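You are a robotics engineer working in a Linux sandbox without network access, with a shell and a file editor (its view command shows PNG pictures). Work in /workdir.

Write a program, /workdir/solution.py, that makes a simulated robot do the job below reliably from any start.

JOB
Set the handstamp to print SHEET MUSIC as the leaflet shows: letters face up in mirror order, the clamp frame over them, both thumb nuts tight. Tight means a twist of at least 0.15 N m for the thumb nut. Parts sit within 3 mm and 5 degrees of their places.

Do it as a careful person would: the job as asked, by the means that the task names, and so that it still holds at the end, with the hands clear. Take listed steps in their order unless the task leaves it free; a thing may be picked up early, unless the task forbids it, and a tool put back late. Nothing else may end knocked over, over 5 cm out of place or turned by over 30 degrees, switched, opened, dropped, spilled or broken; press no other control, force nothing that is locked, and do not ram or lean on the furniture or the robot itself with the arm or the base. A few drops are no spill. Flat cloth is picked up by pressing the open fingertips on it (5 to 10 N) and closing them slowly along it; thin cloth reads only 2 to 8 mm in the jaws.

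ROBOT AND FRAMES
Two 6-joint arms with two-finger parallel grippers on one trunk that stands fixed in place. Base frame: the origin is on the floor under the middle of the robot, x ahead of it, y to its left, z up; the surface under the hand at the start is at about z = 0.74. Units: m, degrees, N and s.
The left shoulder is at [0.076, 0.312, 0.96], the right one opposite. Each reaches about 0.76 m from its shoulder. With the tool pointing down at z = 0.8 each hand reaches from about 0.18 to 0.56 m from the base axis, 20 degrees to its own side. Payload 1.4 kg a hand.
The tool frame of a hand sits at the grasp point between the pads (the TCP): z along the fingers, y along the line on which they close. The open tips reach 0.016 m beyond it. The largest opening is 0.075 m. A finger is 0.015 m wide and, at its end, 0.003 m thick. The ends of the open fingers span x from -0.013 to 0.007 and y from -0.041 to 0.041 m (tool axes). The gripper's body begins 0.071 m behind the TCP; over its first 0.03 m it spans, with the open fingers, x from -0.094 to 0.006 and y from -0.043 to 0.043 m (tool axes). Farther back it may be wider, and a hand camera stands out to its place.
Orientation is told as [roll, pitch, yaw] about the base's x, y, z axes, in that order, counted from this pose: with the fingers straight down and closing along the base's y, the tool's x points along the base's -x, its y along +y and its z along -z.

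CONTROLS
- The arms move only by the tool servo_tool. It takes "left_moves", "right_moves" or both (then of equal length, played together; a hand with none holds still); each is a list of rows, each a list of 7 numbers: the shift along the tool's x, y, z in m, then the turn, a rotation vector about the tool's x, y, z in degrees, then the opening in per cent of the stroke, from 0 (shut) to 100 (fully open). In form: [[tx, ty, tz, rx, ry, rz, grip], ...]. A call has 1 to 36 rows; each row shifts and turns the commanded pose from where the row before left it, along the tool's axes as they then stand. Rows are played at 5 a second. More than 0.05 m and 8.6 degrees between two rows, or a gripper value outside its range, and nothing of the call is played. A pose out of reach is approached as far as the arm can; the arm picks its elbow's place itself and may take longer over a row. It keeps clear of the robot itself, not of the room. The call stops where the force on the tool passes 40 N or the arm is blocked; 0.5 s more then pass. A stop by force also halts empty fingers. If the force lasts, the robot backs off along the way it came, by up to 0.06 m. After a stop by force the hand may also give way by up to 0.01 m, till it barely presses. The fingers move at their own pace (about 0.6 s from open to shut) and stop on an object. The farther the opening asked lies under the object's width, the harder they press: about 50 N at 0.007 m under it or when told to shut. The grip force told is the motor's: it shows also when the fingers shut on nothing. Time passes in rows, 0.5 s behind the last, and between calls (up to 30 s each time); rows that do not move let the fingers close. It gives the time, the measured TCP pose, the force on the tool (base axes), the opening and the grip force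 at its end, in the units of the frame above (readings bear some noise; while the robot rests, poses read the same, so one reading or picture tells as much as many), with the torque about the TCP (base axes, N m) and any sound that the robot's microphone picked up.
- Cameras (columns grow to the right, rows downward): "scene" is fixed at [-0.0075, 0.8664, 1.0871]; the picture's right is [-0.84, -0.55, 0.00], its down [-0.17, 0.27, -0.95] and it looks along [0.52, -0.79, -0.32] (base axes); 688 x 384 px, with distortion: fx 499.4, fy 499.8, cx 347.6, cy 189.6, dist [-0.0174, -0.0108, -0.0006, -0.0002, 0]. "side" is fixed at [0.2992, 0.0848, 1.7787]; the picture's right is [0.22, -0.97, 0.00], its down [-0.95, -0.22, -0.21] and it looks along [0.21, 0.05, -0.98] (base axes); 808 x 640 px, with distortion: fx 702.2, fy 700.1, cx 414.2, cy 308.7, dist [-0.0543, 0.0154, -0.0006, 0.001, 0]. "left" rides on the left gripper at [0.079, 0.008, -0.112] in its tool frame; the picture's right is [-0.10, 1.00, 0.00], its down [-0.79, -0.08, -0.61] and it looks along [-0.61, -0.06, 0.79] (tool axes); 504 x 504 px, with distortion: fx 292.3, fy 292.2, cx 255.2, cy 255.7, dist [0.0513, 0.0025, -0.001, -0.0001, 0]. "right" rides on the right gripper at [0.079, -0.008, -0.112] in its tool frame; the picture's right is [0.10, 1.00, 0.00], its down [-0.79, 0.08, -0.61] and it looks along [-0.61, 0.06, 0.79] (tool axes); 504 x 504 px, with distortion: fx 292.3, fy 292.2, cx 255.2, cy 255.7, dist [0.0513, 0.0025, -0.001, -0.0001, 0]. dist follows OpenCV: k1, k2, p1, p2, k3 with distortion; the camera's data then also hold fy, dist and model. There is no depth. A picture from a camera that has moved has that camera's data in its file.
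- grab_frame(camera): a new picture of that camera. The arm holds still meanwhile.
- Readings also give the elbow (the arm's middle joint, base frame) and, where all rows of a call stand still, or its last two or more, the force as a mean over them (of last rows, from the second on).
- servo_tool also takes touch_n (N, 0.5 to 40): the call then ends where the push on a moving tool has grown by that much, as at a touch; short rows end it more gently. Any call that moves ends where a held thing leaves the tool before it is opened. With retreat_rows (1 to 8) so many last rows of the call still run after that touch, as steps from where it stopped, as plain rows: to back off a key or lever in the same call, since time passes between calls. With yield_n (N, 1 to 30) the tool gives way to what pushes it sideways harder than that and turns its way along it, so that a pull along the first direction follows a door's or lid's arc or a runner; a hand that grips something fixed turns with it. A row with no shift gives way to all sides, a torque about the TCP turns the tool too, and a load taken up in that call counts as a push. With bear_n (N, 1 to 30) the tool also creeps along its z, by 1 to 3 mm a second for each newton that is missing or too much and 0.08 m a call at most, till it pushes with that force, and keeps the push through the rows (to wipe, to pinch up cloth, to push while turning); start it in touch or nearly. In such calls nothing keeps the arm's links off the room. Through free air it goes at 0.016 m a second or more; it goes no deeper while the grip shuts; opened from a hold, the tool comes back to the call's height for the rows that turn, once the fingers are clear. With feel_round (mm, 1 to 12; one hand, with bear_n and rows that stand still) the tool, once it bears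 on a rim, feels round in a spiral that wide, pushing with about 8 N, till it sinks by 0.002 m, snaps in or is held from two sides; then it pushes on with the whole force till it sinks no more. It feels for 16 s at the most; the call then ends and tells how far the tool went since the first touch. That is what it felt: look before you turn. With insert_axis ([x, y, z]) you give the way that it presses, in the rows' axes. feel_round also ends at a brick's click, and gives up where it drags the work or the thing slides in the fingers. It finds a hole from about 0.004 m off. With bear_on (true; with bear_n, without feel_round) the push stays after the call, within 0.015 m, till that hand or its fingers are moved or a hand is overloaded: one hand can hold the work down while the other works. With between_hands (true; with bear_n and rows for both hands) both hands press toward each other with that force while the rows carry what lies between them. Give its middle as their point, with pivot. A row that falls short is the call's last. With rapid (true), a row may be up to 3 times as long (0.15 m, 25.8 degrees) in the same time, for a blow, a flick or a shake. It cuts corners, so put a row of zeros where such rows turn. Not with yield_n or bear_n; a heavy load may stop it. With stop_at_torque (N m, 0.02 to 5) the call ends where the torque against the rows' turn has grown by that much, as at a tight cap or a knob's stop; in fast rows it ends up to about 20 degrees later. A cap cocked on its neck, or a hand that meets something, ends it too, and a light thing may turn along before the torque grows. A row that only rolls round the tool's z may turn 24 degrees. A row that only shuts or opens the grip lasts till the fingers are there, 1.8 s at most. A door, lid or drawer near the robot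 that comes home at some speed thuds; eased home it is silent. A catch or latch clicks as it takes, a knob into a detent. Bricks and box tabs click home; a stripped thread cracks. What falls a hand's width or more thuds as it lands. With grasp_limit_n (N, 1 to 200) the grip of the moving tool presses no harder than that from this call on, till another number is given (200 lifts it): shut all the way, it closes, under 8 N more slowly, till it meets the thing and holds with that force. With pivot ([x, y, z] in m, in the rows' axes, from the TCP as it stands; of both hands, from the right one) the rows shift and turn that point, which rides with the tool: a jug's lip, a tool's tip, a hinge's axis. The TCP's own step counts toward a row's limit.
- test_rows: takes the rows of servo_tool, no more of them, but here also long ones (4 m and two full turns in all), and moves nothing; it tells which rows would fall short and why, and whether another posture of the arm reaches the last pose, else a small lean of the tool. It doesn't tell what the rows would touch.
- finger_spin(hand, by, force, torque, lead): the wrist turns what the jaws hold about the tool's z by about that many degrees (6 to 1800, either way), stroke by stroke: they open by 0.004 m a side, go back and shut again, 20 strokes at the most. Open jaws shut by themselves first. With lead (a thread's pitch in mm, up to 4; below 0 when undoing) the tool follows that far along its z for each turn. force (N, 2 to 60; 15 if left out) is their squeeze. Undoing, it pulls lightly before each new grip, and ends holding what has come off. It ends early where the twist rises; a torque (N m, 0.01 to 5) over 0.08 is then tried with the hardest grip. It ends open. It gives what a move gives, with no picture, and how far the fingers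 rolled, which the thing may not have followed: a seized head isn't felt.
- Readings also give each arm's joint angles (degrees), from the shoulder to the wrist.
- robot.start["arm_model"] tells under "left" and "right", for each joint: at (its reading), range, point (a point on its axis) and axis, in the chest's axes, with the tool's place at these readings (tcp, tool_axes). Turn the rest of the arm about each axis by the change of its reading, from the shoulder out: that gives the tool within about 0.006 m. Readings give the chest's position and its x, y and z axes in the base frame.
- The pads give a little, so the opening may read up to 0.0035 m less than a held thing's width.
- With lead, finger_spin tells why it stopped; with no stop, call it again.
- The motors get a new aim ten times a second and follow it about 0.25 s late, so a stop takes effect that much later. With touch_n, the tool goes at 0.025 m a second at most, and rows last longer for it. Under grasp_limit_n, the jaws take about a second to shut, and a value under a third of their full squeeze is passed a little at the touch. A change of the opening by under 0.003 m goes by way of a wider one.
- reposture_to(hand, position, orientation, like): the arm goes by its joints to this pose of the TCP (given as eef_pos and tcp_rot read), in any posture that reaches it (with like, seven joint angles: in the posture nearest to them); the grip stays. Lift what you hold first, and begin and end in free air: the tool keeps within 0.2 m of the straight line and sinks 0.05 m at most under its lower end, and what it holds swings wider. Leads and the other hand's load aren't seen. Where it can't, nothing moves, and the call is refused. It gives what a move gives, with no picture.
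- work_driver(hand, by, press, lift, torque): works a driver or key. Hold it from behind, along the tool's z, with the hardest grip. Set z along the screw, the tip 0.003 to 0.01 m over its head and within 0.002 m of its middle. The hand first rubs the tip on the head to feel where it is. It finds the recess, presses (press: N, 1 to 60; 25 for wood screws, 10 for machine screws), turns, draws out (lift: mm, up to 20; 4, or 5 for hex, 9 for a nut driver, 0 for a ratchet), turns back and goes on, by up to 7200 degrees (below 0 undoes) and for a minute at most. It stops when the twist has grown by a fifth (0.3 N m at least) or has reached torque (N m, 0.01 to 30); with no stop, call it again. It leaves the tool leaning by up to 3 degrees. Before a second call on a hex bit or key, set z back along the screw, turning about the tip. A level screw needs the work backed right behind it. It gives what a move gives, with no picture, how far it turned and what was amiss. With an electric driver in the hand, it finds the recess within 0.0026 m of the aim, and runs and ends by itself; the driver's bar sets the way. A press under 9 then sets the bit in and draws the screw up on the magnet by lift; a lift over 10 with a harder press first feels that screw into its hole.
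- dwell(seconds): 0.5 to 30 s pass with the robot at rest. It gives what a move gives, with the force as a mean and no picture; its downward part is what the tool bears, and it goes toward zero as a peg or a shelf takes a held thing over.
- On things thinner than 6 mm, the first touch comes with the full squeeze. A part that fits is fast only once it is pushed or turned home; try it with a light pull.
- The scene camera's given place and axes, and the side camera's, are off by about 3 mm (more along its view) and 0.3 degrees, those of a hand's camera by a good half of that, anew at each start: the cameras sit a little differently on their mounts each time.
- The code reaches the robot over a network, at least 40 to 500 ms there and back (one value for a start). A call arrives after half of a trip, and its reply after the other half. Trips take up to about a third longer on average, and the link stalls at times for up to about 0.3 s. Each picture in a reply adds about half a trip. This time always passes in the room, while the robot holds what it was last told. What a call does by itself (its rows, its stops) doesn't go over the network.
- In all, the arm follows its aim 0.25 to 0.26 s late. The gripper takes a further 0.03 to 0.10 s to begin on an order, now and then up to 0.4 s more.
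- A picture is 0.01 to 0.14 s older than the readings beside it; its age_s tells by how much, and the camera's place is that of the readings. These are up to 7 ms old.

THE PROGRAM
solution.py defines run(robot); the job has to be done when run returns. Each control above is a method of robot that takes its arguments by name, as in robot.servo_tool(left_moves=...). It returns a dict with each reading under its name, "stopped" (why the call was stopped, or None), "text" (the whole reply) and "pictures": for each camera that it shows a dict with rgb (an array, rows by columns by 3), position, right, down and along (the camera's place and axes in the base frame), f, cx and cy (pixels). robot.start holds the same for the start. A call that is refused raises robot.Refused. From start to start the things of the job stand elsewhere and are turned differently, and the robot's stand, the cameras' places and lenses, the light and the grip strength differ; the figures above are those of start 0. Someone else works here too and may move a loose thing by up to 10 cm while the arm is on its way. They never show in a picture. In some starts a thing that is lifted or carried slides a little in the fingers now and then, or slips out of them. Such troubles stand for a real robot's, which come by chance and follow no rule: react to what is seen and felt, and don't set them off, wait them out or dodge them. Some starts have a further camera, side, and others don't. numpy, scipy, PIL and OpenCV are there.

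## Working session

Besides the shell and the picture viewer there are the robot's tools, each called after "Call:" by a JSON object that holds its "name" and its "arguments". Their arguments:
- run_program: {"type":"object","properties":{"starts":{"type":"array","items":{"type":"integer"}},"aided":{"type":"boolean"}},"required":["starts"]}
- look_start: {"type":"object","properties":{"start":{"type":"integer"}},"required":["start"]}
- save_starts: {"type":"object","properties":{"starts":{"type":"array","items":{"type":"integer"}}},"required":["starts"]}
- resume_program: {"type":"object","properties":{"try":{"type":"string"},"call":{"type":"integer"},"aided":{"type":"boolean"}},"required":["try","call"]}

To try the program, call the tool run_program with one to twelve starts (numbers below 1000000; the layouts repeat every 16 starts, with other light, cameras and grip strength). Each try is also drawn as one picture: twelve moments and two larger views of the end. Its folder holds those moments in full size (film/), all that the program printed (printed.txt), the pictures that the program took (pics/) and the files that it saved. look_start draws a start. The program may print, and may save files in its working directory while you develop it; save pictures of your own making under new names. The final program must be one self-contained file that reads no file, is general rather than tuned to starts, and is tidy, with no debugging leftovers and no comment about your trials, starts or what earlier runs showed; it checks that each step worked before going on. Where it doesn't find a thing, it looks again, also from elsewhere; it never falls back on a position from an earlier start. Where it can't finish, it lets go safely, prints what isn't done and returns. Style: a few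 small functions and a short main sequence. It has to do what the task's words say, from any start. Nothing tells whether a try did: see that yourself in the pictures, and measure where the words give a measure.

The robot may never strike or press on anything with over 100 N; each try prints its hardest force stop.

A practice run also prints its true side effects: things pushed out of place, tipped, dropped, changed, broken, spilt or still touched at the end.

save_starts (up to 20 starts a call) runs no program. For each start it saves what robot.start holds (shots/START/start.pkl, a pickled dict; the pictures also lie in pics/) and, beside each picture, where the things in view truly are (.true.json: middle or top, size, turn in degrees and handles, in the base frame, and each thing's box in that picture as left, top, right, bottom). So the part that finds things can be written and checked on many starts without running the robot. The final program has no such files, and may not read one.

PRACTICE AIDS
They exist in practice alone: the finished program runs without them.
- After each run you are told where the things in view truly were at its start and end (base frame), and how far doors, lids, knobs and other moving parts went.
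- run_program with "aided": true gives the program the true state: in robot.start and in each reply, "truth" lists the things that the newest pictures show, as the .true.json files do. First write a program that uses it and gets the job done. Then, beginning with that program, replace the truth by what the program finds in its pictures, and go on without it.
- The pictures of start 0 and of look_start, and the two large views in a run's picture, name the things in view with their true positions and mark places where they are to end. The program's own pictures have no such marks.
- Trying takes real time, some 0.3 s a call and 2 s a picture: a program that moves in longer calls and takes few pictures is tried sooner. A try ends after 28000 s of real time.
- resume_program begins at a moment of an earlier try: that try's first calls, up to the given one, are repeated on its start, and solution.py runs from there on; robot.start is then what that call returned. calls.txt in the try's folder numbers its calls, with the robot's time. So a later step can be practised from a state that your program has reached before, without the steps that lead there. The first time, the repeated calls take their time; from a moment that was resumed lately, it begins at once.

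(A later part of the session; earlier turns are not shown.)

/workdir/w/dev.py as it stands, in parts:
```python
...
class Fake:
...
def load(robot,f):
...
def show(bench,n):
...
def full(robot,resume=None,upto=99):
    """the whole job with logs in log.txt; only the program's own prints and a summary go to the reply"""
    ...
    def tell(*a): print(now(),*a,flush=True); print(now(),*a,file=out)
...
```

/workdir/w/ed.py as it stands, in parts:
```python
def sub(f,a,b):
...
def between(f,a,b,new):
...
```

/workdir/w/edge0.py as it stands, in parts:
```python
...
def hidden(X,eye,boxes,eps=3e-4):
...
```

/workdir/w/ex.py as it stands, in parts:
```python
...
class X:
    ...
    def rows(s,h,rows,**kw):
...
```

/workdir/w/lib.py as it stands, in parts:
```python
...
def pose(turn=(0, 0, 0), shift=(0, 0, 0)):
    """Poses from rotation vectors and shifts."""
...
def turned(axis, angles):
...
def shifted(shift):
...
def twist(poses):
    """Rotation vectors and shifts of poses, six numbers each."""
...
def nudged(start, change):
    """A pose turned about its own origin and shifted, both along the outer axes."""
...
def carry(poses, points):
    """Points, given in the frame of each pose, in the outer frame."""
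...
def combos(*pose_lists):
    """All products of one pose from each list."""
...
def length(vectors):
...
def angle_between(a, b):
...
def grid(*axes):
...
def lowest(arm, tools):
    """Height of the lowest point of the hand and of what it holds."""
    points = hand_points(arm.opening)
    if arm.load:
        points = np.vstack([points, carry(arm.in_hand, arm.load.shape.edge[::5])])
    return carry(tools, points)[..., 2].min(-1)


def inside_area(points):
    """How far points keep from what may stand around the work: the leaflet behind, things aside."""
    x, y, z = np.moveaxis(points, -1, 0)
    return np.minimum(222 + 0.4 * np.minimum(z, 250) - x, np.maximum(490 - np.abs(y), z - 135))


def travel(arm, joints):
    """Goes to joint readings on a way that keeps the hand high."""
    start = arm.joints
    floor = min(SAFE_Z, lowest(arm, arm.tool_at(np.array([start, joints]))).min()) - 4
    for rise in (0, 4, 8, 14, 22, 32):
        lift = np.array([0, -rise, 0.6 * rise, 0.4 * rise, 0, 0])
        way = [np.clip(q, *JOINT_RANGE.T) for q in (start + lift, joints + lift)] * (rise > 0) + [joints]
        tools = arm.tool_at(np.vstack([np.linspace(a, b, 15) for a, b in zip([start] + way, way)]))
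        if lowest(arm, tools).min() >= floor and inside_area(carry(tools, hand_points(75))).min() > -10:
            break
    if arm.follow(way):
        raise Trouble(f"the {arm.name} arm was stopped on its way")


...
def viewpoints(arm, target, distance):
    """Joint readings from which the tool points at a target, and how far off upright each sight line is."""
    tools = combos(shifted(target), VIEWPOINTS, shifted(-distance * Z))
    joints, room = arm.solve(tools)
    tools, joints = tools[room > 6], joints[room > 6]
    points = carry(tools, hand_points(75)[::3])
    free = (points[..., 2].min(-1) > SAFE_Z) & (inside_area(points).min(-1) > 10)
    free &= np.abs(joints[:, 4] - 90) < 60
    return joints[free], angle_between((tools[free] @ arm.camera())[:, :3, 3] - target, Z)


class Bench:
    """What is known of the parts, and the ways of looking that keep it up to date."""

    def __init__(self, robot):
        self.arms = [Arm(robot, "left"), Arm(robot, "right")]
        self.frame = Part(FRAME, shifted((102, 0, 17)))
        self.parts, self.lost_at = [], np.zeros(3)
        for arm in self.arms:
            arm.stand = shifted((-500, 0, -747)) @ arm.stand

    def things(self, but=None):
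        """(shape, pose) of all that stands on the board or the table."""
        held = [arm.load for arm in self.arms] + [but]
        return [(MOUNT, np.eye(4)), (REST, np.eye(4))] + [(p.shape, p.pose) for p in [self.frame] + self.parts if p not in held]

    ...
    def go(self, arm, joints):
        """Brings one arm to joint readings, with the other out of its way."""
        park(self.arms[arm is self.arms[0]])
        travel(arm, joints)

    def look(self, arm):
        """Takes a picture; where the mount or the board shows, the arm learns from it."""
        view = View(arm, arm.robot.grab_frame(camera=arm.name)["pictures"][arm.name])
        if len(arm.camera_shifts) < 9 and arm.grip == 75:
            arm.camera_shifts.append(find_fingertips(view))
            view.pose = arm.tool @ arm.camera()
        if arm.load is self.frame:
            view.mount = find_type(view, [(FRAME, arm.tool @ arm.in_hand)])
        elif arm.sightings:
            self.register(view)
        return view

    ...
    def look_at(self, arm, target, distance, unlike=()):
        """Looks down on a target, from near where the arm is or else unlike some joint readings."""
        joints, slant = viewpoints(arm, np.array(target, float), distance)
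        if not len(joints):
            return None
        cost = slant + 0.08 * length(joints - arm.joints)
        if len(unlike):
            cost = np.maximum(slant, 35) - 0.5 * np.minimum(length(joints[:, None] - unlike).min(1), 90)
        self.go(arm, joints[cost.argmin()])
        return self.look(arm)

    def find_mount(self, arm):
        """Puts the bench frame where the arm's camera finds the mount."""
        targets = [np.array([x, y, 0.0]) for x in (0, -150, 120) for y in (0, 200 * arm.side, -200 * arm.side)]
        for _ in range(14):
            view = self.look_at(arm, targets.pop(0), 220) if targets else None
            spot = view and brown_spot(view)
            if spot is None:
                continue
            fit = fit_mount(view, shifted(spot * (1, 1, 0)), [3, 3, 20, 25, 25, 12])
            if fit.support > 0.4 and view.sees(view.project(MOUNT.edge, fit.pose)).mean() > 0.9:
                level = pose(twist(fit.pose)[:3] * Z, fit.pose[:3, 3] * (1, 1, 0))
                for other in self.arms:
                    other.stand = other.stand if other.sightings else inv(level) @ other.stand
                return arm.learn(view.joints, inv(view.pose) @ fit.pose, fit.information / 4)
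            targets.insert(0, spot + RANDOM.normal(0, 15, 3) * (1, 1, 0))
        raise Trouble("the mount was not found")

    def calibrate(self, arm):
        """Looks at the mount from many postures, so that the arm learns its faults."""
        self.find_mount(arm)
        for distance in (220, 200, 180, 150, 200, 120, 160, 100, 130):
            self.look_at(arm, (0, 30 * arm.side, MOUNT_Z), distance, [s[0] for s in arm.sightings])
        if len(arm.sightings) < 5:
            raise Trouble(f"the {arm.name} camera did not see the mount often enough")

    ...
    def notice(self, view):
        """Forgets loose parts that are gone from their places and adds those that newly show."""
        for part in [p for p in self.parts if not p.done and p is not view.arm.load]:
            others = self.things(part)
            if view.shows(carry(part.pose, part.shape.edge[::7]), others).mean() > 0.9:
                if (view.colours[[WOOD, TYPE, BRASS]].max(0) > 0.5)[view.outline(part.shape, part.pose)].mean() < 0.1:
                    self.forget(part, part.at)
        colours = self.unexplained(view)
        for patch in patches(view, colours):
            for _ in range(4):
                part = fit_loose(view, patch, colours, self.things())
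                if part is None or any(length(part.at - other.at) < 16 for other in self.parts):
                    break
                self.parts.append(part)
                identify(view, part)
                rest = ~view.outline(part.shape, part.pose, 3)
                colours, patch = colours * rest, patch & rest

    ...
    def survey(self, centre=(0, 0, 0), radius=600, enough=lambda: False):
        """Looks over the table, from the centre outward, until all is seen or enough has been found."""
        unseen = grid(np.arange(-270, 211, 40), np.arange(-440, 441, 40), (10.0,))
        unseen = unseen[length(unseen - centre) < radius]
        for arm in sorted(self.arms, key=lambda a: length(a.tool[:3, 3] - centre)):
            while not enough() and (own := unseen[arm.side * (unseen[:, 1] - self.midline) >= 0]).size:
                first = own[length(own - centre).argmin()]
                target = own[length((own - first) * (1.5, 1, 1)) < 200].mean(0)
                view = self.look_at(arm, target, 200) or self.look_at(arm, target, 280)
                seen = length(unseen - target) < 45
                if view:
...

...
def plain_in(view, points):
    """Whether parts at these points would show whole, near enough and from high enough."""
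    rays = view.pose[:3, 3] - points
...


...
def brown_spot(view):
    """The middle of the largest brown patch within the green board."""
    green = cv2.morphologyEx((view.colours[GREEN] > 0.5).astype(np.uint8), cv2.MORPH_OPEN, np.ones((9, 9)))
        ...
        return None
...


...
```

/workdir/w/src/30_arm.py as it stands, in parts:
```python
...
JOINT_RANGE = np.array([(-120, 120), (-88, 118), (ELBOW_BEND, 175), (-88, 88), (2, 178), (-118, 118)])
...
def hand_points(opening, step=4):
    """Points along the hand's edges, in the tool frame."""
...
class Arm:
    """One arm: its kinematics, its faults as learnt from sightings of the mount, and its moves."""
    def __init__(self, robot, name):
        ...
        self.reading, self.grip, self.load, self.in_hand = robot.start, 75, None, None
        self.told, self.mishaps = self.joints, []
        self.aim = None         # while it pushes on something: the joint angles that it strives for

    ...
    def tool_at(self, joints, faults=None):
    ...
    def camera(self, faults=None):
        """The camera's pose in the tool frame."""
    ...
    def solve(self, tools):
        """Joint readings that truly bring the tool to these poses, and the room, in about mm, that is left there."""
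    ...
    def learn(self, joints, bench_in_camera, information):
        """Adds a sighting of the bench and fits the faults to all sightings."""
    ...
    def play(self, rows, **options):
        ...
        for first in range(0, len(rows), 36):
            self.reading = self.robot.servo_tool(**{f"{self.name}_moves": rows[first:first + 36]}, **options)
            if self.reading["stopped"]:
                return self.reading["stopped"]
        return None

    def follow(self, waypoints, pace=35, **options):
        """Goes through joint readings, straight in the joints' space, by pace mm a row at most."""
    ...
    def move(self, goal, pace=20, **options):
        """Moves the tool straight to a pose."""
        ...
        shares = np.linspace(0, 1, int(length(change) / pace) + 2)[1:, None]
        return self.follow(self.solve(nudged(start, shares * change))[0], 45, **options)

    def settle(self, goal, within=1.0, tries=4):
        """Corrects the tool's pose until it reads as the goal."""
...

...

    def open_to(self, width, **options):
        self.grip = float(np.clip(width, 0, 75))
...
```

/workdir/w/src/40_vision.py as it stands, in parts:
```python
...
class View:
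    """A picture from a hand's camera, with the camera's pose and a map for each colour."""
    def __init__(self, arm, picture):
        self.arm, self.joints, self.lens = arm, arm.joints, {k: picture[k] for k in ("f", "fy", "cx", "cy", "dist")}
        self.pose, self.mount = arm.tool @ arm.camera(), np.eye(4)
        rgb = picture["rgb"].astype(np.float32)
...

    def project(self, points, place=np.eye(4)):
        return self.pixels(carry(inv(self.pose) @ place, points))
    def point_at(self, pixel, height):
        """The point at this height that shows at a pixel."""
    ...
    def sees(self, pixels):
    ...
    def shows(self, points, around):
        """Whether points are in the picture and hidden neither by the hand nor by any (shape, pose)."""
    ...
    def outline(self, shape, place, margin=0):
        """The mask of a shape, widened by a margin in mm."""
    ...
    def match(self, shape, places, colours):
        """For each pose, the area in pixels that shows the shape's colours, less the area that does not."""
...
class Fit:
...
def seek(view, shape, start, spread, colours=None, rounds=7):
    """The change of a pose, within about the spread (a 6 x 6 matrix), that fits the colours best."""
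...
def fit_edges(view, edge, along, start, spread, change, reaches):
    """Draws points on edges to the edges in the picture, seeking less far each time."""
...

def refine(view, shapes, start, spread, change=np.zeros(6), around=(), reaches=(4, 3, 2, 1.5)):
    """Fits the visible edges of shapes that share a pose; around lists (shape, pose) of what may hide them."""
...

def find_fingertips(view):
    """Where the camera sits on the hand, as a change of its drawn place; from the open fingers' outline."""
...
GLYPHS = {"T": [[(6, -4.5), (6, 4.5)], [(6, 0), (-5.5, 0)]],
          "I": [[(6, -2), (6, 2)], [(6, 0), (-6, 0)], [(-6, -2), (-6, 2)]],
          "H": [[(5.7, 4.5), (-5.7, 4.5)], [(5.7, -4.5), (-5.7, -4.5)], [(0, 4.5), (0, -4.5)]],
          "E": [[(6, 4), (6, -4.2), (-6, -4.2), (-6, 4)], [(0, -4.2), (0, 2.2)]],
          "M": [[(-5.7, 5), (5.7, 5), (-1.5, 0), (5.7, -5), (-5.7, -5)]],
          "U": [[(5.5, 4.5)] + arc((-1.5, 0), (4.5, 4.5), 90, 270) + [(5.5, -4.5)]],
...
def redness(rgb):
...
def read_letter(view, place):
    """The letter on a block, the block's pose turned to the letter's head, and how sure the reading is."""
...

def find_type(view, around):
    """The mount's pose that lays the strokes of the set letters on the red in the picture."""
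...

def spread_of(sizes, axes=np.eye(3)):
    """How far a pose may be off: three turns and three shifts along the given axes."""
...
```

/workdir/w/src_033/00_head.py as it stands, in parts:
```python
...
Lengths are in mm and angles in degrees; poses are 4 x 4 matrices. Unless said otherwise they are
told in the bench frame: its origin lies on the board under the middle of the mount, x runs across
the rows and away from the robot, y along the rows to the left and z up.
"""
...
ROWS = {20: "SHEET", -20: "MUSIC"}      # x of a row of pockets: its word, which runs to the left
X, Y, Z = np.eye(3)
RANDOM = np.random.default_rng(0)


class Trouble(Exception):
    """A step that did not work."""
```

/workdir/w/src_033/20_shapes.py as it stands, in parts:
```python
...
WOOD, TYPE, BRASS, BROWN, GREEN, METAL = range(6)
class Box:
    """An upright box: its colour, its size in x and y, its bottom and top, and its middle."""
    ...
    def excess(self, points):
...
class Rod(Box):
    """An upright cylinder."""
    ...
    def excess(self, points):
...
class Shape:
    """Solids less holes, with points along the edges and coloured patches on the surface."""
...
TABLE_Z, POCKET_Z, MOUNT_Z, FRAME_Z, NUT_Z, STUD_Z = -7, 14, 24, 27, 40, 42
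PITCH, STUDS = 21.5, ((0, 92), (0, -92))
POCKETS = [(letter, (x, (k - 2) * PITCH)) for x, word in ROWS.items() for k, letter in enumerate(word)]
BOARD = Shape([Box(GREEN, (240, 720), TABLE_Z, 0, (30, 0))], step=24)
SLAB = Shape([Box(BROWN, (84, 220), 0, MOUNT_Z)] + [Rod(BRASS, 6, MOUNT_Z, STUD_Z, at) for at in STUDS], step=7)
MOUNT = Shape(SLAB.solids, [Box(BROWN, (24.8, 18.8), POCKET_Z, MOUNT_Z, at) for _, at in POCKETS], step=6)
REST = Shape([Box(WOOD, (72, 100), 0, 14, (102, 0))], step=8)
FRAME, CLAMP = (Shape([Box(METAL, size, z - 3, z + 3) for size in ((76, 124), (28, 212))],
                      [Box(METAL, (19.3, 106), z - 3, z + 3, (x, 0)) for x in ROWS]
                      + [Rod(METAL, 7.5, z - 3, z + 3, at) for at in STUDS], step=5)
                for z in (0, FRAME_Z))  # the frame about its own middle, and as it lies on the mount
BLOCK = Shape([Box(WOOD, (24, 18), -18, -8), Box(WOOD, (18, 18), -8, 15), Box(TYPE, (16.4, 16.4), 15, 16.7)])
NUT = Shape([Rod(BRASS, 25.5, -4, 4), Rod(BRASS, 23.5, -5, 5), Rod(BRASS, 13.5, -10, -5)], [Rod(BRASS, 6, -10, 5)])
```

View /workdir/w/a.png

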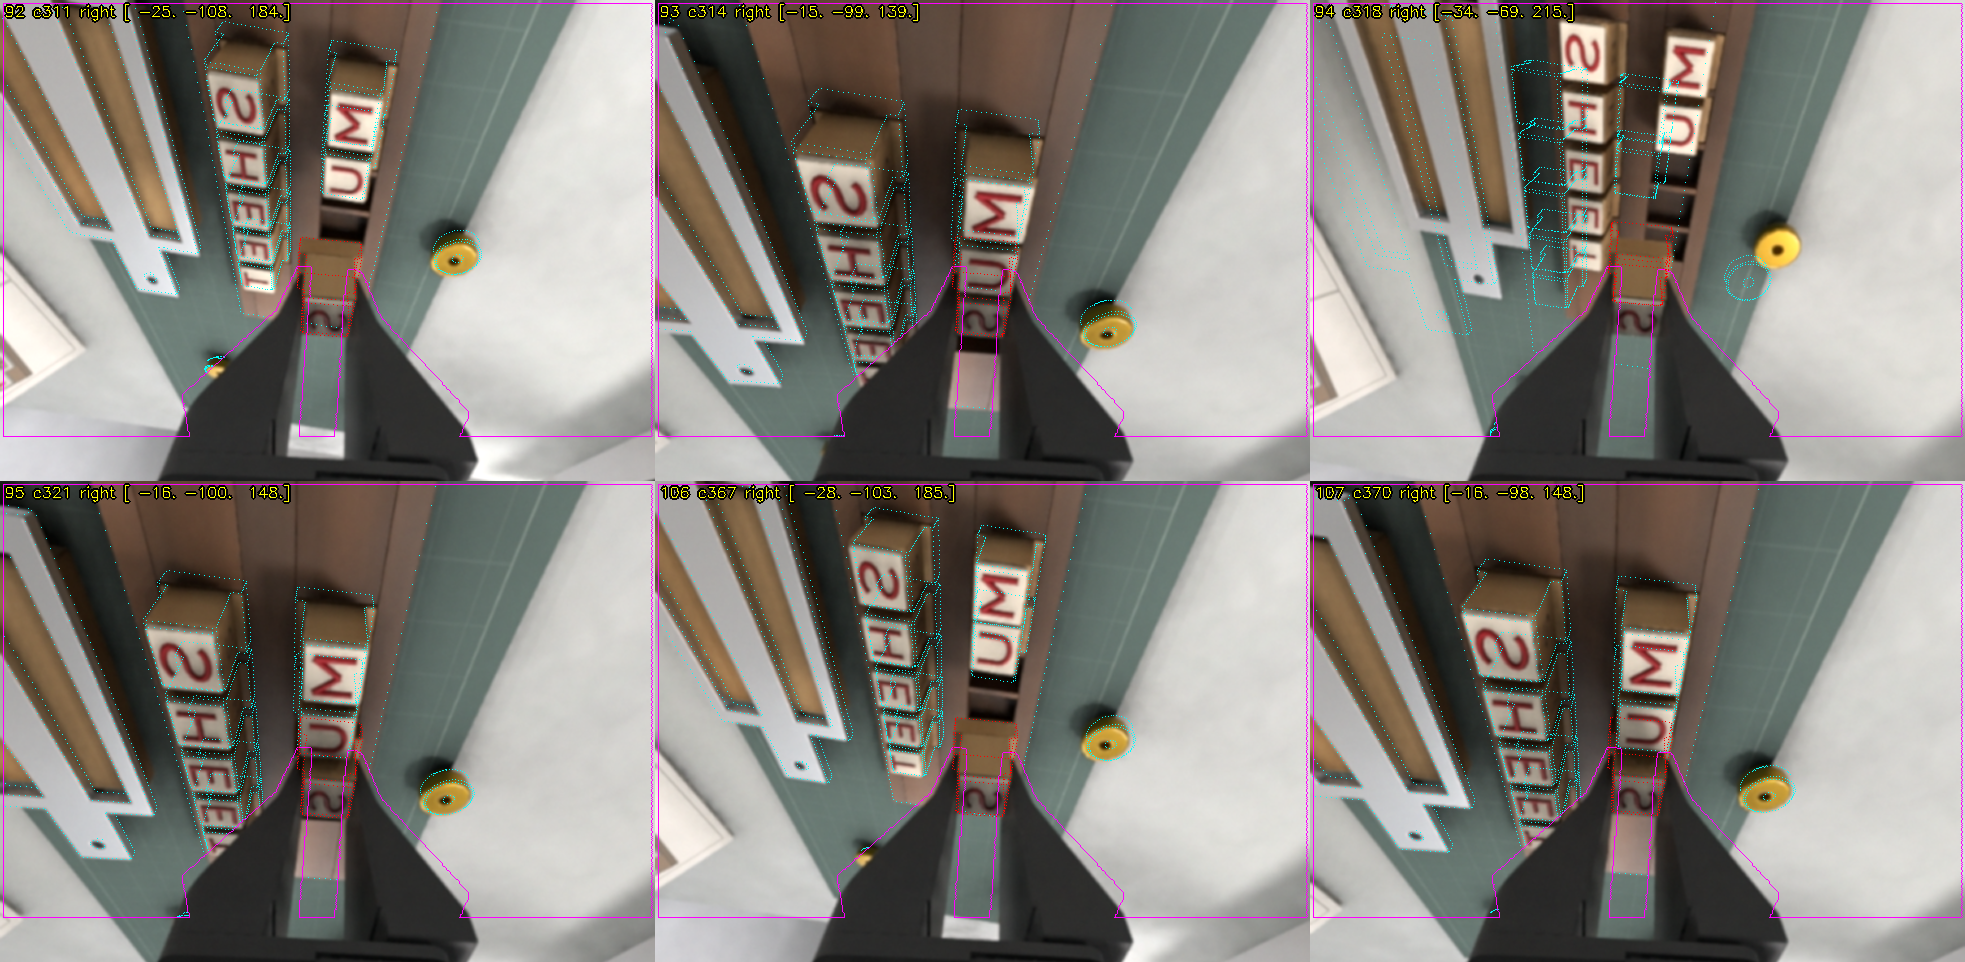

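```bash
cd /workdir/w; python3 - <<'E'
from ed import *
sub('src/00_head.py','''told in the bench frame: its origin lies on the board under the middle of the mount, x runs across
the rows and away from the robot, y along the rows to the left and z up.''','''told in the bench frame: its origin lies on the board under the middle of the mount as that is first
seen, x runs across the rows and away from the robot, y along the rows to the left and z up.''')
sub('src/00_head.py','''X, Y, Z = np.eye(3)
''','''X, Y, Z = np.eye(3)
SAME = np.eye(4)
''')
f='src/20_shapes.py'
between(f,'FRAME, CLAMP = ','BLOCK = ','''FRAME = Shape([Box(METAL, size, -3, 3) for size in ((76, 124), (28, 212))],
              [Box(METAL, (19.3, 106), -3, 3, (x, 0)) for x in ROWS] + [Rod(METAL, 7.5, -3, 3, at) for at in STUDS], step=5)
''')
f='src/30_arm.py'
sub(f,'self.told, self.mishaps = self.joints, []','self.told, self.mishaps, self.still = self.joints, [], False')
sub(f,'''            self.reading = self.robot.servo_tool(**{f"{self.name}_moves": rows[first:first + 36]}, **options)
''','''            self.reading = self.robot.servo_tool(**{f"{self.name}_moves": rows[first:first + 36]}, **options)
            self.still = False
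''')
sub(f,'''        return self.follow(self.solve(nudged(start, shares * change))[0], 45, **options)
''','''        stopped = self.follow(self.solve(nudged(start, shares * change))[0], 45, **options)
        if self.short_of(goal) > 3:
            self.rest()
        return stopped

    def short_of(self, goal):
        return length(twist(inv(goal) @ self.tool))
''')
between(f,'    def settle(self','    def open_to(','''    def settle(self, goal, within):
        """Makes good what the tool has fallen short of a goal, if that is much."""
        if self.short_of(goal) > within:
            self.move(goal)

    def rest(self):
        """Waits until the arm has stopped swaying."""
        for _ in range(6):
            if not self.still:
                before, self.reading = self.tool, self.robot.dwell(seconds=0.5)
                self.still = self.short_of(before) < 0.6

''')
f='src/40_vision.py'
sub(f,'self.pose, self.mount = arm.tool @ arm.camera(), np.eye(4)','self.pose = arm.tool @ arm.camera()')
sub(f,'def project(self, points, place=np.eye(4)):','def project(self, points, place=SAME):')
between(f,'def refine(','def find_fingertips(','''def refine(view, pieces, start, spread, change=np.zeros(6), around=(), reaches=(4, 3, 2, 1.5)):
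    """Fits the visible edges of pieces that move as one. They, and what may hide them, are lists of (shape, pose)."""
    edge = np.vstack([carry(at, shape.edge) for shape, at in pieces])
    along = np.vstack([shape.along @ at[:3, :3].T for shape, at in pieces])
    place = nudged(start, spread @ change)
    shown = view.shows(carry(place, edge), [(shape, place @ at) for shape, at in pieces] + list(around))
    if shown.sum() < 12:
        return Fit(place, change, 0, np.zeros((6, 6)))
    return fit_edges(view, edge[shown], along[shown], start, spread, change, reaches)


''')
between(f,'def find_type(','def spread_of(','''def find_type(view, mount, around):
    """The mount's pose that lays the strokes of the set letters on the red in the picture."""
    points = np.array([(*point + at, POCKET_Z + 36) for letter, at in POCKETS for stroke in GLYPHS[letter]
                       for a, b in zip(stroke, stroke[1:]) for point in np.linspace(a, b, int(length(np.subtract(a, b))) + 1)])
    points, ticks = carry(mount, points), np.arange(-24, 25) / 4
    points = points[view.shows(points, around)]
    if len(points) < 40:
        return mount
    shifts = grid(ticks, ticks, (0,))
    red = cv2.GaussianBlur(redness(view.rgb), (0, 0), 1.2)
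    scores = cv2.remap(red, view.project(points + shifts[:, None]).astype(np.float32), None, cv2.INTER_LINEAR).mean(1)
    return shifted(shifts[scores.argmax()]) @ mount


''')
E
cat > src/50_bench.py <<'E'
# ------------------------------------------------------------------------------------------- bench

SAFE_Z = 64                             # the hand travels with its lowest point above this
DOWN = turned(Y, 180)                   # the tool pointing down, its camera towards the robot
WARM = [WOOD, TYPE, BRASS, BROWN]
ON_REST = shifted((102, 0, 17))         # the frame on its wooden rest
RESTING = {BLOCK: [shifted(18 * Z), pose(90 * X, 9 * Z), pose(97.4 * Y, 9.7 * Z)],
           NUT: [shifted(10 * Z)], FRAME: [shifted(3 * Z)], MOUNT: [SAME]}      # how things lie on level ground


@dataclass(eq=False)
class Part:
    shape: Shape
    pose: np.ndarray
    letter: str = None
    done: bool = False

    @property
    def at(self):
        return self.pose[:3, 3]


def upright(place):
    return bool(place[2, 2] > 0.8)


def ground(points, things=()):
    """The height of the table, the board or a large thing's top under each point."""
    height = np.full(len(points), float(TABLE_Z))
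    for shape, place in [(BOARD, SAME), *things]:
        if shape not in (BLOCK, NUT):
            body = shape.solids[0]
            over = body.excess(carry(inv(place), points))[:, :2].max(-1) <= 0
            height[over] = np.maximum(height[over], place[2, 3] + body.middle[2] + body.half[2])
    return height


def at_rest(shape, place, things=()):
    """The pose in which a thing comes to lie if it is let go near the ground."""
    rests = combos(RESTING[shape], turned(Z, (0, 180)))
    rest = rests[(rests[:, 2, :3] @ place[2, :3]).argmax()]
    (a, b), (c, d) = (place @ inv(rest))[:2, :2]
    foot = (*place[:2, 3], ground(place[None, :3, 3], things)[0])
    return pose(np.degrees(np.arctan2(c - b, a + d)) * Z, foot) @ rest


def lowest(arm, tools):
    """Height of the lowest point of the hand and of what it holds."""
    points = hand_points(arm.opening)
    if arm.load:
        points = np.vstack([points, carry(arm.in_hand, arm.load.shape.edge[::5])])
    return carry(tools, points)[..., 2].min(-1)


def inside_area(points):
    """How far points keep from what may stand around the work: the leaflet behind, things aside."""
    x, y, z = np.moveaxis(points, -1, 0)
    return np.minimum(222 + 0.4 * np.minimum(z, 250) - x, np.maximum(490 - np.abs(y), z - 135))


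def travel(arm, joints):
    """Goes to joint readings on a way that keeps the hand high."""
    for _ in range(3):
        start = arm.joints
        floor = min(SAFE_Z, lowest(arm, arm.tool_at(np.array([start, joints]))).min()) - 4
        for rise in (0, 4, 8, 14, 22, 32):
            lift = np.array([0, -rise, 0.6 * rise, 0.4 * rise, 0, 0])
            way = [np.clip(q, *JOINT_RANGE.T) for q in (start + lift, joints + lift)] * (rise > 0) + [joints]
            tools = arm.tool_at(np.vstack([np.linspace(a, b, 15) for a, b in zip([start] + way, way)]))
            if lowest(arm, tools).min() >= floor and inside_area(carry(tools, hand_points(75))).min() > -10:
                break
        arm.follow(way)
        arm.rest()
        if arm.short_of(arm.tool_at(joints)) < 12:
            return
    raise Trouble(f"the {arm.name} arm did not get where it was sent")


def park(arm):
    if length(arm.joints - PARKED) > 15:
        travel(arm, PARKED)


PARKED = np.array([-40, 0, 95, 85, 90, -40])
VIEWPOINTS = combos(turned(Z, np.arange(0, 360, 15)), turned(Y, (-50, -40, -30, -20, -10, 0, 10, 20, 30)),
                    turned(X, (-30, -15, 0, 15, 30)), DOWN)


def viewpoints(arm, target, distance):
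    """Joint readings from which the tool points at a target, and how far off upright each sight line is."""
    tools = combos(shifted(target), VIEWPOINTS, shifted(-distance * Z))
    joints, room = arm.solve(tools)
    tools, joints = tools[room > 15], joints[room > 15]
    points = carry(tools, hand_points(75)[::3])
    free = (lowest(arm, tools) > SAFE_Z) & (inside_area(points).min(-1) > 10) & (np.abs(joints[:, 4] - 90) < 60)
    return joints[free], angle_between((tools[free] @ arm.camera())[:, :3, 3] - target, Z)


class Bench:
    """What is known of the parts, and the ways of looking that keep it up to date."""

    def __init__(self, robot):
        self.arms = [Arm(robot, "left"), Arm(robot, "right")]
        self.mount, self.parts, self.lost_at = SAME, [Part(FRAME, ON_REST)], np.zeros(3)
        for arm in self.arms:
            arm.stand = shifted((-500, 0, -747)) @ arm.stand

    def things(self, but=None):
        """(shape, pose) of all that stands on the board or the table."""
        held = [arm.load for arm in self.arms] + [but]
        return [(MOUNT, self.mount), (REST, SAME)] + [(p.shape, p.pose) for p in self.parts if p not in held]

    def loose(self, shape):
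        return [part for part in self.parts if part.shape is shape and not part.done]

    def fitted(self, shape, at=None):
        """The parts of a kind that are in place, or only the one at a spot of the mount."""
        return [part for part in self.parts if part.shape is shape and part.done
                and (at is None or length((inv(self.mount) @ part.pose)[:2, 3] - at) < 5)]

    def forget(self, part, near):
        self.parts, self.lost_at = [p for p in self.parts if p is not part], near * (1, 1, 0)

    def move_mount(self, mount):
        mount = at_rest(MOUNT, mount)
        for part in self.parts:
            if part.done:
                part.pose = mount @ inv(self.mount) @ part.pose
        self.mount = mount

    def nearest_first(self, point):
        return sorted(self.arms, key=lambda arm: length(arm.stand[:3, 3] - point))

    def go(self, arm, joints):
        """Brings one arm to joint readings, with the other out of its way."""
        park(self.arms[arm is self.arms[0]])
        travel(arm, joints)

    def look(self, arm):
        """Takes a picture, and notes in it the mount's pose as this arm reads it now."""
        arm.rest()
        view = View(arm, arm.robot.grab_frame(camera=arm.name)["pictures"][arm.name])
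        view.mount, view.registered = self.mount, False
        if len(arm.camera_shifts) < 9 and arm.grip == 75:
            arm.camera_shifts.append(find_fingertips(view))
            view.pose = arm.tool @ arm.camera()
        if arm.load and arm.load.shape is FRAME:
            view.mount = find_type(view, self.mount, [(FRAME, arm.tool @ arm.in_hand)])
        elif arm.sightings:
            self.register(view)
        return view

    def register(self, view):
        """Where the mount or the board shows, the arm learns from it, and a creeping mount is followed."""
        arm, doubt = view.arm, max(1, 5 - len(view.arm.sightings))
        fixed = self.fitted(BLOCK) + self.fitted(FRAME)
        pieces = [(shape, inv(self.mount) @ place) for shape, place in [(BOARD, SAME)] + [(p.shape, p.pose) for p in fixed]]
        around = [(p.shape, arm.tool @ arm.in_hand if p is arm.load else p.pose) for p in self.parts if p not in fixed]
        fit = fit_mount(view, self.mount, doubt * np.array([0.4, 0.4, 0.5, 2.5, 2.5, 2]), pieces, around + [(REST, SAME)])
        if fit.support > 0.35:
            in_camera = inv(view.pose) @ fit.pose
            arm.learn(view.joints, in_camera @ inv(self.mount), fit.information / 4)
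            view.pose = arm.tool @ arm.camera()
            view.mount = view.pose @ in_camera
            view.registered = view.sees(view.project(MOUNT.edge, view.mount)).mean() > 0.4
            if view.registered and fixed:
                self.move_mount(self.mount @ pose(*np.split(0.4 * twist(inv(self.mount) @ view.mount), 2)))

    def look_at(self, arm, target, distance, unlike=()):
        """Looks down on a target, from near where the arm is or else unlike some joint readings."""
        joints, slant = viewpoints(arm, np.array(target, float), distance)
        if not len(joints):
            return None
        cost = slant + 0.08 * length(joints - arm.joints)
        if len(unlike):
            cost = np.maximum(slant, 35) - 0.5 * np.minimum(length(joints[:, None] - unlike).min(1), 90)
        self.go(arm, joints[cost.argmin()])
        return self.look(arm)

    def find_mount(self, arm):
        """Looks about for the mount, wherever it stands; gives the view that shows it and its fit."""
        targets = [self.mount[:3, 3] + (x, y, 0) for x in (0, -150, 120) for y in (0, 200 * arm.side, -200 * arm.side)]
        pieces = [(p.shape, inv(self.mount) @ p.pose) for p in self.fitted(BLOCK) + self.fitted(FRAME)]
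        for _ in range(14):
            view = self.look_at(arm, targets.pop(0), 220) if targets else None
            spot = view and brown_spot(view)
            if spot is None:
                continue
            fit = fit_mount(view, shifted(spot * (1, 1, 0)), [3, 3, 20, 25, 25, 12], pieces if arm.sightings else [(BOARD, SAME)])
            if fit.support > 0.4 and view.sees(view.project(MOUNT.edge, fit.pose)).mean() > 0.8:
                return view, fit
            targets.insert(0, spot + RANDOM.normal(0, 15, 3) * (1, 1, 0))
        raise Trouble("the mount was not found")

    def check_mount(self, arm):
        """Makes sure that the mount stands where it did, and finds it anew if not."""
        view = self.look_at(arm, self.mount[:3, 3], 220)
        if not (view and view.registered):
            self.move_mount(self.find_mount(arm)[1].pose)

    def calibrate(self, arm):
        """Ties the bench frame to the mount and looks at it from many postures, so that the arm learns its faults."""
        view, fit = self.find_mount(arm)
        level = pose(twist(fit.pose)[:3] * Z, fit.pose[:3, 3] * (1, 1, 0))
        for other in self.arms:
            other.stand = other.stand if other.sightings else inv(level) @ other.stand
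        arm.learn(view.joints, inv(view.pose) @ fit.pose, fit.information / 4)
        for distance in (220, 200, 180, 150, 200, 120, 160, 100, 130):
            self.look_at(arm, (0, 30 * arm.side, MOUNT_Z), distance, [s[0] for s in arm.sightings])
        if len(arm.sightings) < 5:
            raise Trouble(f"the {arm.name} camera did not see the mount often enough")

    def unexplained(self, view, but=None, on_top=False):
        """The colour maps without the warm colours of what is known; on top of the mount only its brown is left out."""
        things = [(STUD, self.mount @ shifted((*at, 0))) for at in STUDS] + self.things(but)[on_top:]
        colours = view.colours.copy()
        colours[WARM] *= ~np.any([view.outline(shape, place, 3) for shape, place in things if shape is not FRAME], 0)
        colours[BROWN] *= not on_top
        return colours

    def notice(self, view, on_top=False):
        """Forgets loose parts that are gone from their places and adds those that newly show."""
        for part in self.loose(BLOCK) + self.loose(NUT):
            if part is not view.arm.load and view.shows(carry(part.pose, part.shape.edge[::7]), self.things(part)).mean() > 0.9:
                if (view.colours[[WOOD, TYPE, BRASS]].max(0) > 0.5)[view.outline(part.shape, part.pose)].mean() < 0.1:
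                    self.forget(part, part.at)
        if not self.loose(FRAME) + self.fitted(FRAME):
            self.parts += fit_frame(view, self.things())
        colours = self.unexplained(view, None, on_top)
        for patch in patches(view, colours[[WOOD, BRASS] if on_top else WARM]):
            for _ in range(4):
                part = fit_loose(view, patch, colours, self.things(), 32 if on_top else 8)
                if part is None or any(length(part.at - other.at) < 16 for other in self.parts):
                    break
                if part.at[2] > 22 and not on_top:
                    break
                self.parts.append(part)
                identify(view, part)
                rest = ~view.outline(part.shape, part.pose, 3)
                colours, patch = colours * rest, patch & rest

    def refit(self, view, part):
        """Corrects a loose part's pose from a view and reads its letter. Tells whether it is there, or None if hidden."""
        around = self.things(part)
        if view.shows(carry(part.pose, part.shape.edge), around).mean() < (0.25 if part.shape is FRAME else 0.6):
            return None
        fit = fit_resting(view, part.shape, part.pose, self.unexplained(view, part, True), around)
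        if not plausible(view, part.shape, fit):
            return False
        part.pose = fit.pose
        identify(view, part)
        return True

    def examine(self, part, view=None):
        """Looks at a part, from several sides if need be, to place and read it; forgets it if it is not there."""
        tried, found = [], False
        for distance in (50, 80, 120):
            for arm in self.nearest_first(part.at):
                view = view or self.look_at(arm, part.at, distance + 1.3 * part.shape.radius, tried)
            if view:
                tried.append(view.joints)
                found |= bool(self.refit(view, part))
                self.notice(view)
            if part not in self.parts or found and (part.letter or part.shape is not BLOCK or not upright(part.pose)):
                return
            view = None
        if not found:
            self.forget(part, part.at)

    def proofread(self, blocks, view=None):
        """Looks at set blocks from several sides; those that do not show as they should count as loose again."""
        tried = []
        for distance in (110, 140, 90, 170, 120):
            target = np.mean([block.at for block in blocks], 0)
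            for arm in self.nearest_first(target):
                view = view or self.look_at(arm, target, distance, tried or [arm.joints])
            if view:
                tried.append(view.joints)
                blocks = [b for b in blocks if not reads_right(view, b.letter, view.mount @ inv(self.mount) @ b.pose)]
            if not blocks:
                return True
            view = None
        for block in blocks:
            block.done = False
        return False

    def survey(self, centre=(0, 0, 0), enough=lambda: False):
        """Looks over the table, from the centre outward, until all is seen or enough has been found."""
        unseen = grid(np.arange(-270, 211, 40), np.arange(-440, 441, 40), (10.0,))
        midline = np.mean([arm.stand[1, 3] for arm in self.arms])
        while len(unseen) and not enough():
            first = unseen[length(unseen - centre).argmin()]
            arm = self.arms[int(first[1] < midline)]
            own = unseen[(unseen[:, 1] < midline) == (first[1] < midline)]
            target = own[length((own - first) * (1.5, 1, 1)) < 200].mean(0) + RANDOM.normal(0, 10, 3) * (1, 1, 0)
            view = self.look_at(arm, target, 200) or self.look_at(arm, target, 280)
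            seen = length(unseen - target) < 45
            if view:
                self.notice(view)
                seen |= plain_in(view, unseen)
            unseen = unseen[~seen] if seen.any() else unseen[length(unseen - first) > 45]


def plain_in(view, points):
    """Whether parts at these points would show whole, near enough and from high enough."""
    rays = view.pose[:3, 3] - points
    around = points[:, None] + 25 * np.vstack([np.eye(3), -np.eye(3)])
    return view.sees(view.project(around)).all(-1) & (length(rays) < 430) & (angle_between(rays, Z) < 48)


def patches(view, colours):
    """Masks of the small patches of these colours that stand free in the picture, within the work's area."""
    warm = (colours.max(0) > 0.3).astype(np.uint8)
    count, labels, stats, middles = cv2.connectedComponentsWithStats(cv2.morphologyEx(warm, cv2.MORPH_CLOSE, np.ones((5, 5))))
    rim = cv2.erode(view.clear, np.ones((5, 5)), borderValue=0) == 0
    for k in np.nonzero(stats[1:, 4] > 40)[0] + 1:
        point = view.point_at(middles[k], 8)
        distance, patch = length(point - view.pose[:3, 3]), labels == k
        small = stats[k, 2:4].max() * distance / view.lens["f"] < 150
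        within = distance < 460 and inside_area(point) > -20 and point[0] > view.arm.stand[0, 3] + 110
        if small and within and rim[patch].sum() < np.sqrt(stats[k, 4]):
            yield patch


def identify(view, part):
    if part.shape is BLOCK and angle_between(view.pose[:3, 3] - part.at, part.pose[:3, 2]) < 62:
        letter, place, sureness = read_letter(view, part.pose)
        if sureness > 0.12:
            part.letter, part.pose = letter, place


def reads_right(view, letter, place):
    """Whether a letter shows at its place, the right way round; the view has to be slanted for its height to tell."""
    read, turned_to, sureness = read_letter(view, place)
    slanted = 24 < angle_between(view.pose[:3, 3] - place[:3, 3], Z) < 62
    return slanted and read == letter and sureness > 0.08 and np.allclose(turned_to, place)


def plausible(view, shape, fit):
    """Whether enough of a fitted part's edges and colours show."""
    tint = view.match(shape, fit.pose, view.colours) / (view.match(shape, fit.pose, np.ones_like(view.colours)) + 1)
    return fit.support > 0.3 and tint > 0.05 and fit.support + tint > 0.7


def fit_loose(view, patch, colours, around, height):
    """The part, lying in one of its ways, that best explains the thick of a patch at about some height."""
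    depth = cv2.distanceTransform(patch.astype(np.uint8), cv2.DIST_L2, 5)
    point, found = view.point_at(np.unravel_index(depth.argmax(), depth.shape)[::-1], height), []
    if depth.max() * length(point - view.pose[:3, 3]) < 3.5 * view.lens["f"]:
        return None
    brass = (colours[BRASS][depth > 0.4 * depth.max()] > 0).mean()
    spots = grid(*[np.arange(-16, 17, 4)] * 2, (0,)) + point
    spots[:, 2] = ground(spots, around)
    for shape in [BLOCK] * (brass < 0.6) + [NUT] * (brass > 0.15):
        for rest in RESTING[shape]:
            places = combos(shifted(spots), turned(Z, np.arange(0, 360 if shape is BLOCK else 1, 20)), rest)
            best = places[view.match(shape, places, colours).argmax()]
            for turn in [0] + [90 if upright(rest) else 180] * (shape is BLOCK):
                fit = fit_resting(view, shape, nudged(best, turn * np.eye(6)[2]), colours, around)
                found.append((view.match(shape, fit.pose, colours), fit, shape))
    most = max(max(area for area, _, _ in found), 1)
    area, fit, shape = max(found, key=lambda f: f[0] / most + f[1].support)
    whole = view.match(shape, fit.pose, np.ones_like(colours))
    return Part(shape, fit.pose) if area > 0.1 * whole and plausible(view, shape, fit) else None


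def fit_resting(view, shape, start, colours, around):
    """Fits a part that rests on the ground; by a step in the ground it may lean."""
    def fit_with(tilt, rise):
        spread = spread_of([tilt, tilt, {BLOCK: 12, NUT: 0.1, FRAME: 3}[shape], 5, 5, rise])
        return refine(view, [(shape, SAME)], start, spread, seek(view, shape, start, spread, colours)[0], around, (3, 2, 1.5, 1.5))

    heights = ground(carry(start, shape.edge[::9]), around)
    fit = fit_with(0.7, 2)
    if np.ptp(heights) > 0 or heights.max() > 15:
        leaning = fit_with({BLOCK: 15, NUT: 25, FRAME: 4}[shape], 4)
        fit = leaning if leaning.support > fit.support + 0.05 else fit
    return fit


def fit_frame(view, around):
    """The clamp frame, in a list, if it shows anywhere on the ground: found by its grey and its long edges."""
    edges = cv2.Canny(np.clip(view.rgb, 0, 255).astype(np.uint8), 30, 70)
    nearness = np.exp(-cv2.distanceTransform(255 - edges, cv2.DIST_L2, 3) / 4) * view.clear
    spots = grid(np.arange(-260, 231, 6), np.arange(-400, 401, 6), (0.0,))
    spots[:, 2] = ground(spots, around) + 3
    spots, top, found = spots[plain_in(view, spots)], FRAME.edge[FRAME.edge[:, 2] == 3][::3], []
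    for turn in turned(Z, np.arange(-90, 90, 5)) if len(spots) else []:
        pixels = view.project(carry(turn, top) + spots[:, None]).astype(np.float32)
        scores = cv2.remap(nearness * (view.colours[METAL] > -1), pixels, None, cv2.INTER_LINEAR).mean(1)
        found += [(scores[k], shifted(spots[k]) @ turn) for k in np.argsort(-scores)[:3]]
    fits = [fit_resting(view, FRAME, place, view.colours, around) for _, place in sorted(found, key=lambda f: -f[0])[:6]]
    best = max(fits, key=lambda fit: fit.support, default=None)
    return [Part(FRAME, best.pose)] if best and best.support > 0.5 and plausible(view, FRAME, best) else []


def fit_mount(view, start, sizes, pieces, around=()):
    """Fits the mount and the pieces that go with it; from afar by the outer edges first, since pockets look alike."""
    spread, fits = spread_of(sizes), []
    for attempt in range(sizes[3] > 3, 5):
        guess = seek(view, SLAB, start, spread, rounds=10)[0] if attempt > 1 or sizes[3] > 3 else np.zeros(6)
        if attempt:
            guess = refine(view, [(SLAB, SAME)] + pieces, start, spread, guess, around, (10, 8, 6, 4, 3)).change
        fits.append(refine(view, [(MOUNT, SAME)] + pieces, start, spread, guess, around, (4, 3, 2, 1.5, 1.5)))
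        if fits[-1].support > 0.6 or fits[-1].support == 0:
            break
    return max(fits, key=lambda fit: fit.support - 0.004 * length(fit.change) ** 2)


def brown_spot(view):
    """The middle of the largest brown patch within the green board."""
    green = cv2.morphologyEx((view.colours[GREEN] > 0.5).astype(np.uint8), cv2.MORPH_OPEN, np.ones((9, 9)))
    if green.sum() < 2000:
        return None
    board = cv2.fillConvexPoly(np.zeros_like(green), cv2.convexHull(cv2.findNonZero(green)), 1)
    brown = cv2.morphologyEx(board * (view.colours[BROWN] > 0), cv2.MORPH_OPEN, np.ones((5, 5)))
    count, _, stats, middles = cv2.connectedComponentsWithStats(brown)
    return view.point_at(middles[1 + stats[1:, 4].argmax()], MOUNT_Z) if count > 1 else None


E
python3 - <<'E'
from ed import *
sub('src/20_shapes.py','''SLAB = Shape(''','''STUD = Shape([Rod(BRASS, 6, MOUNT_Z, STUD_Z)])
SLAB = Shape(''')
E
```

```text
(no output)
```

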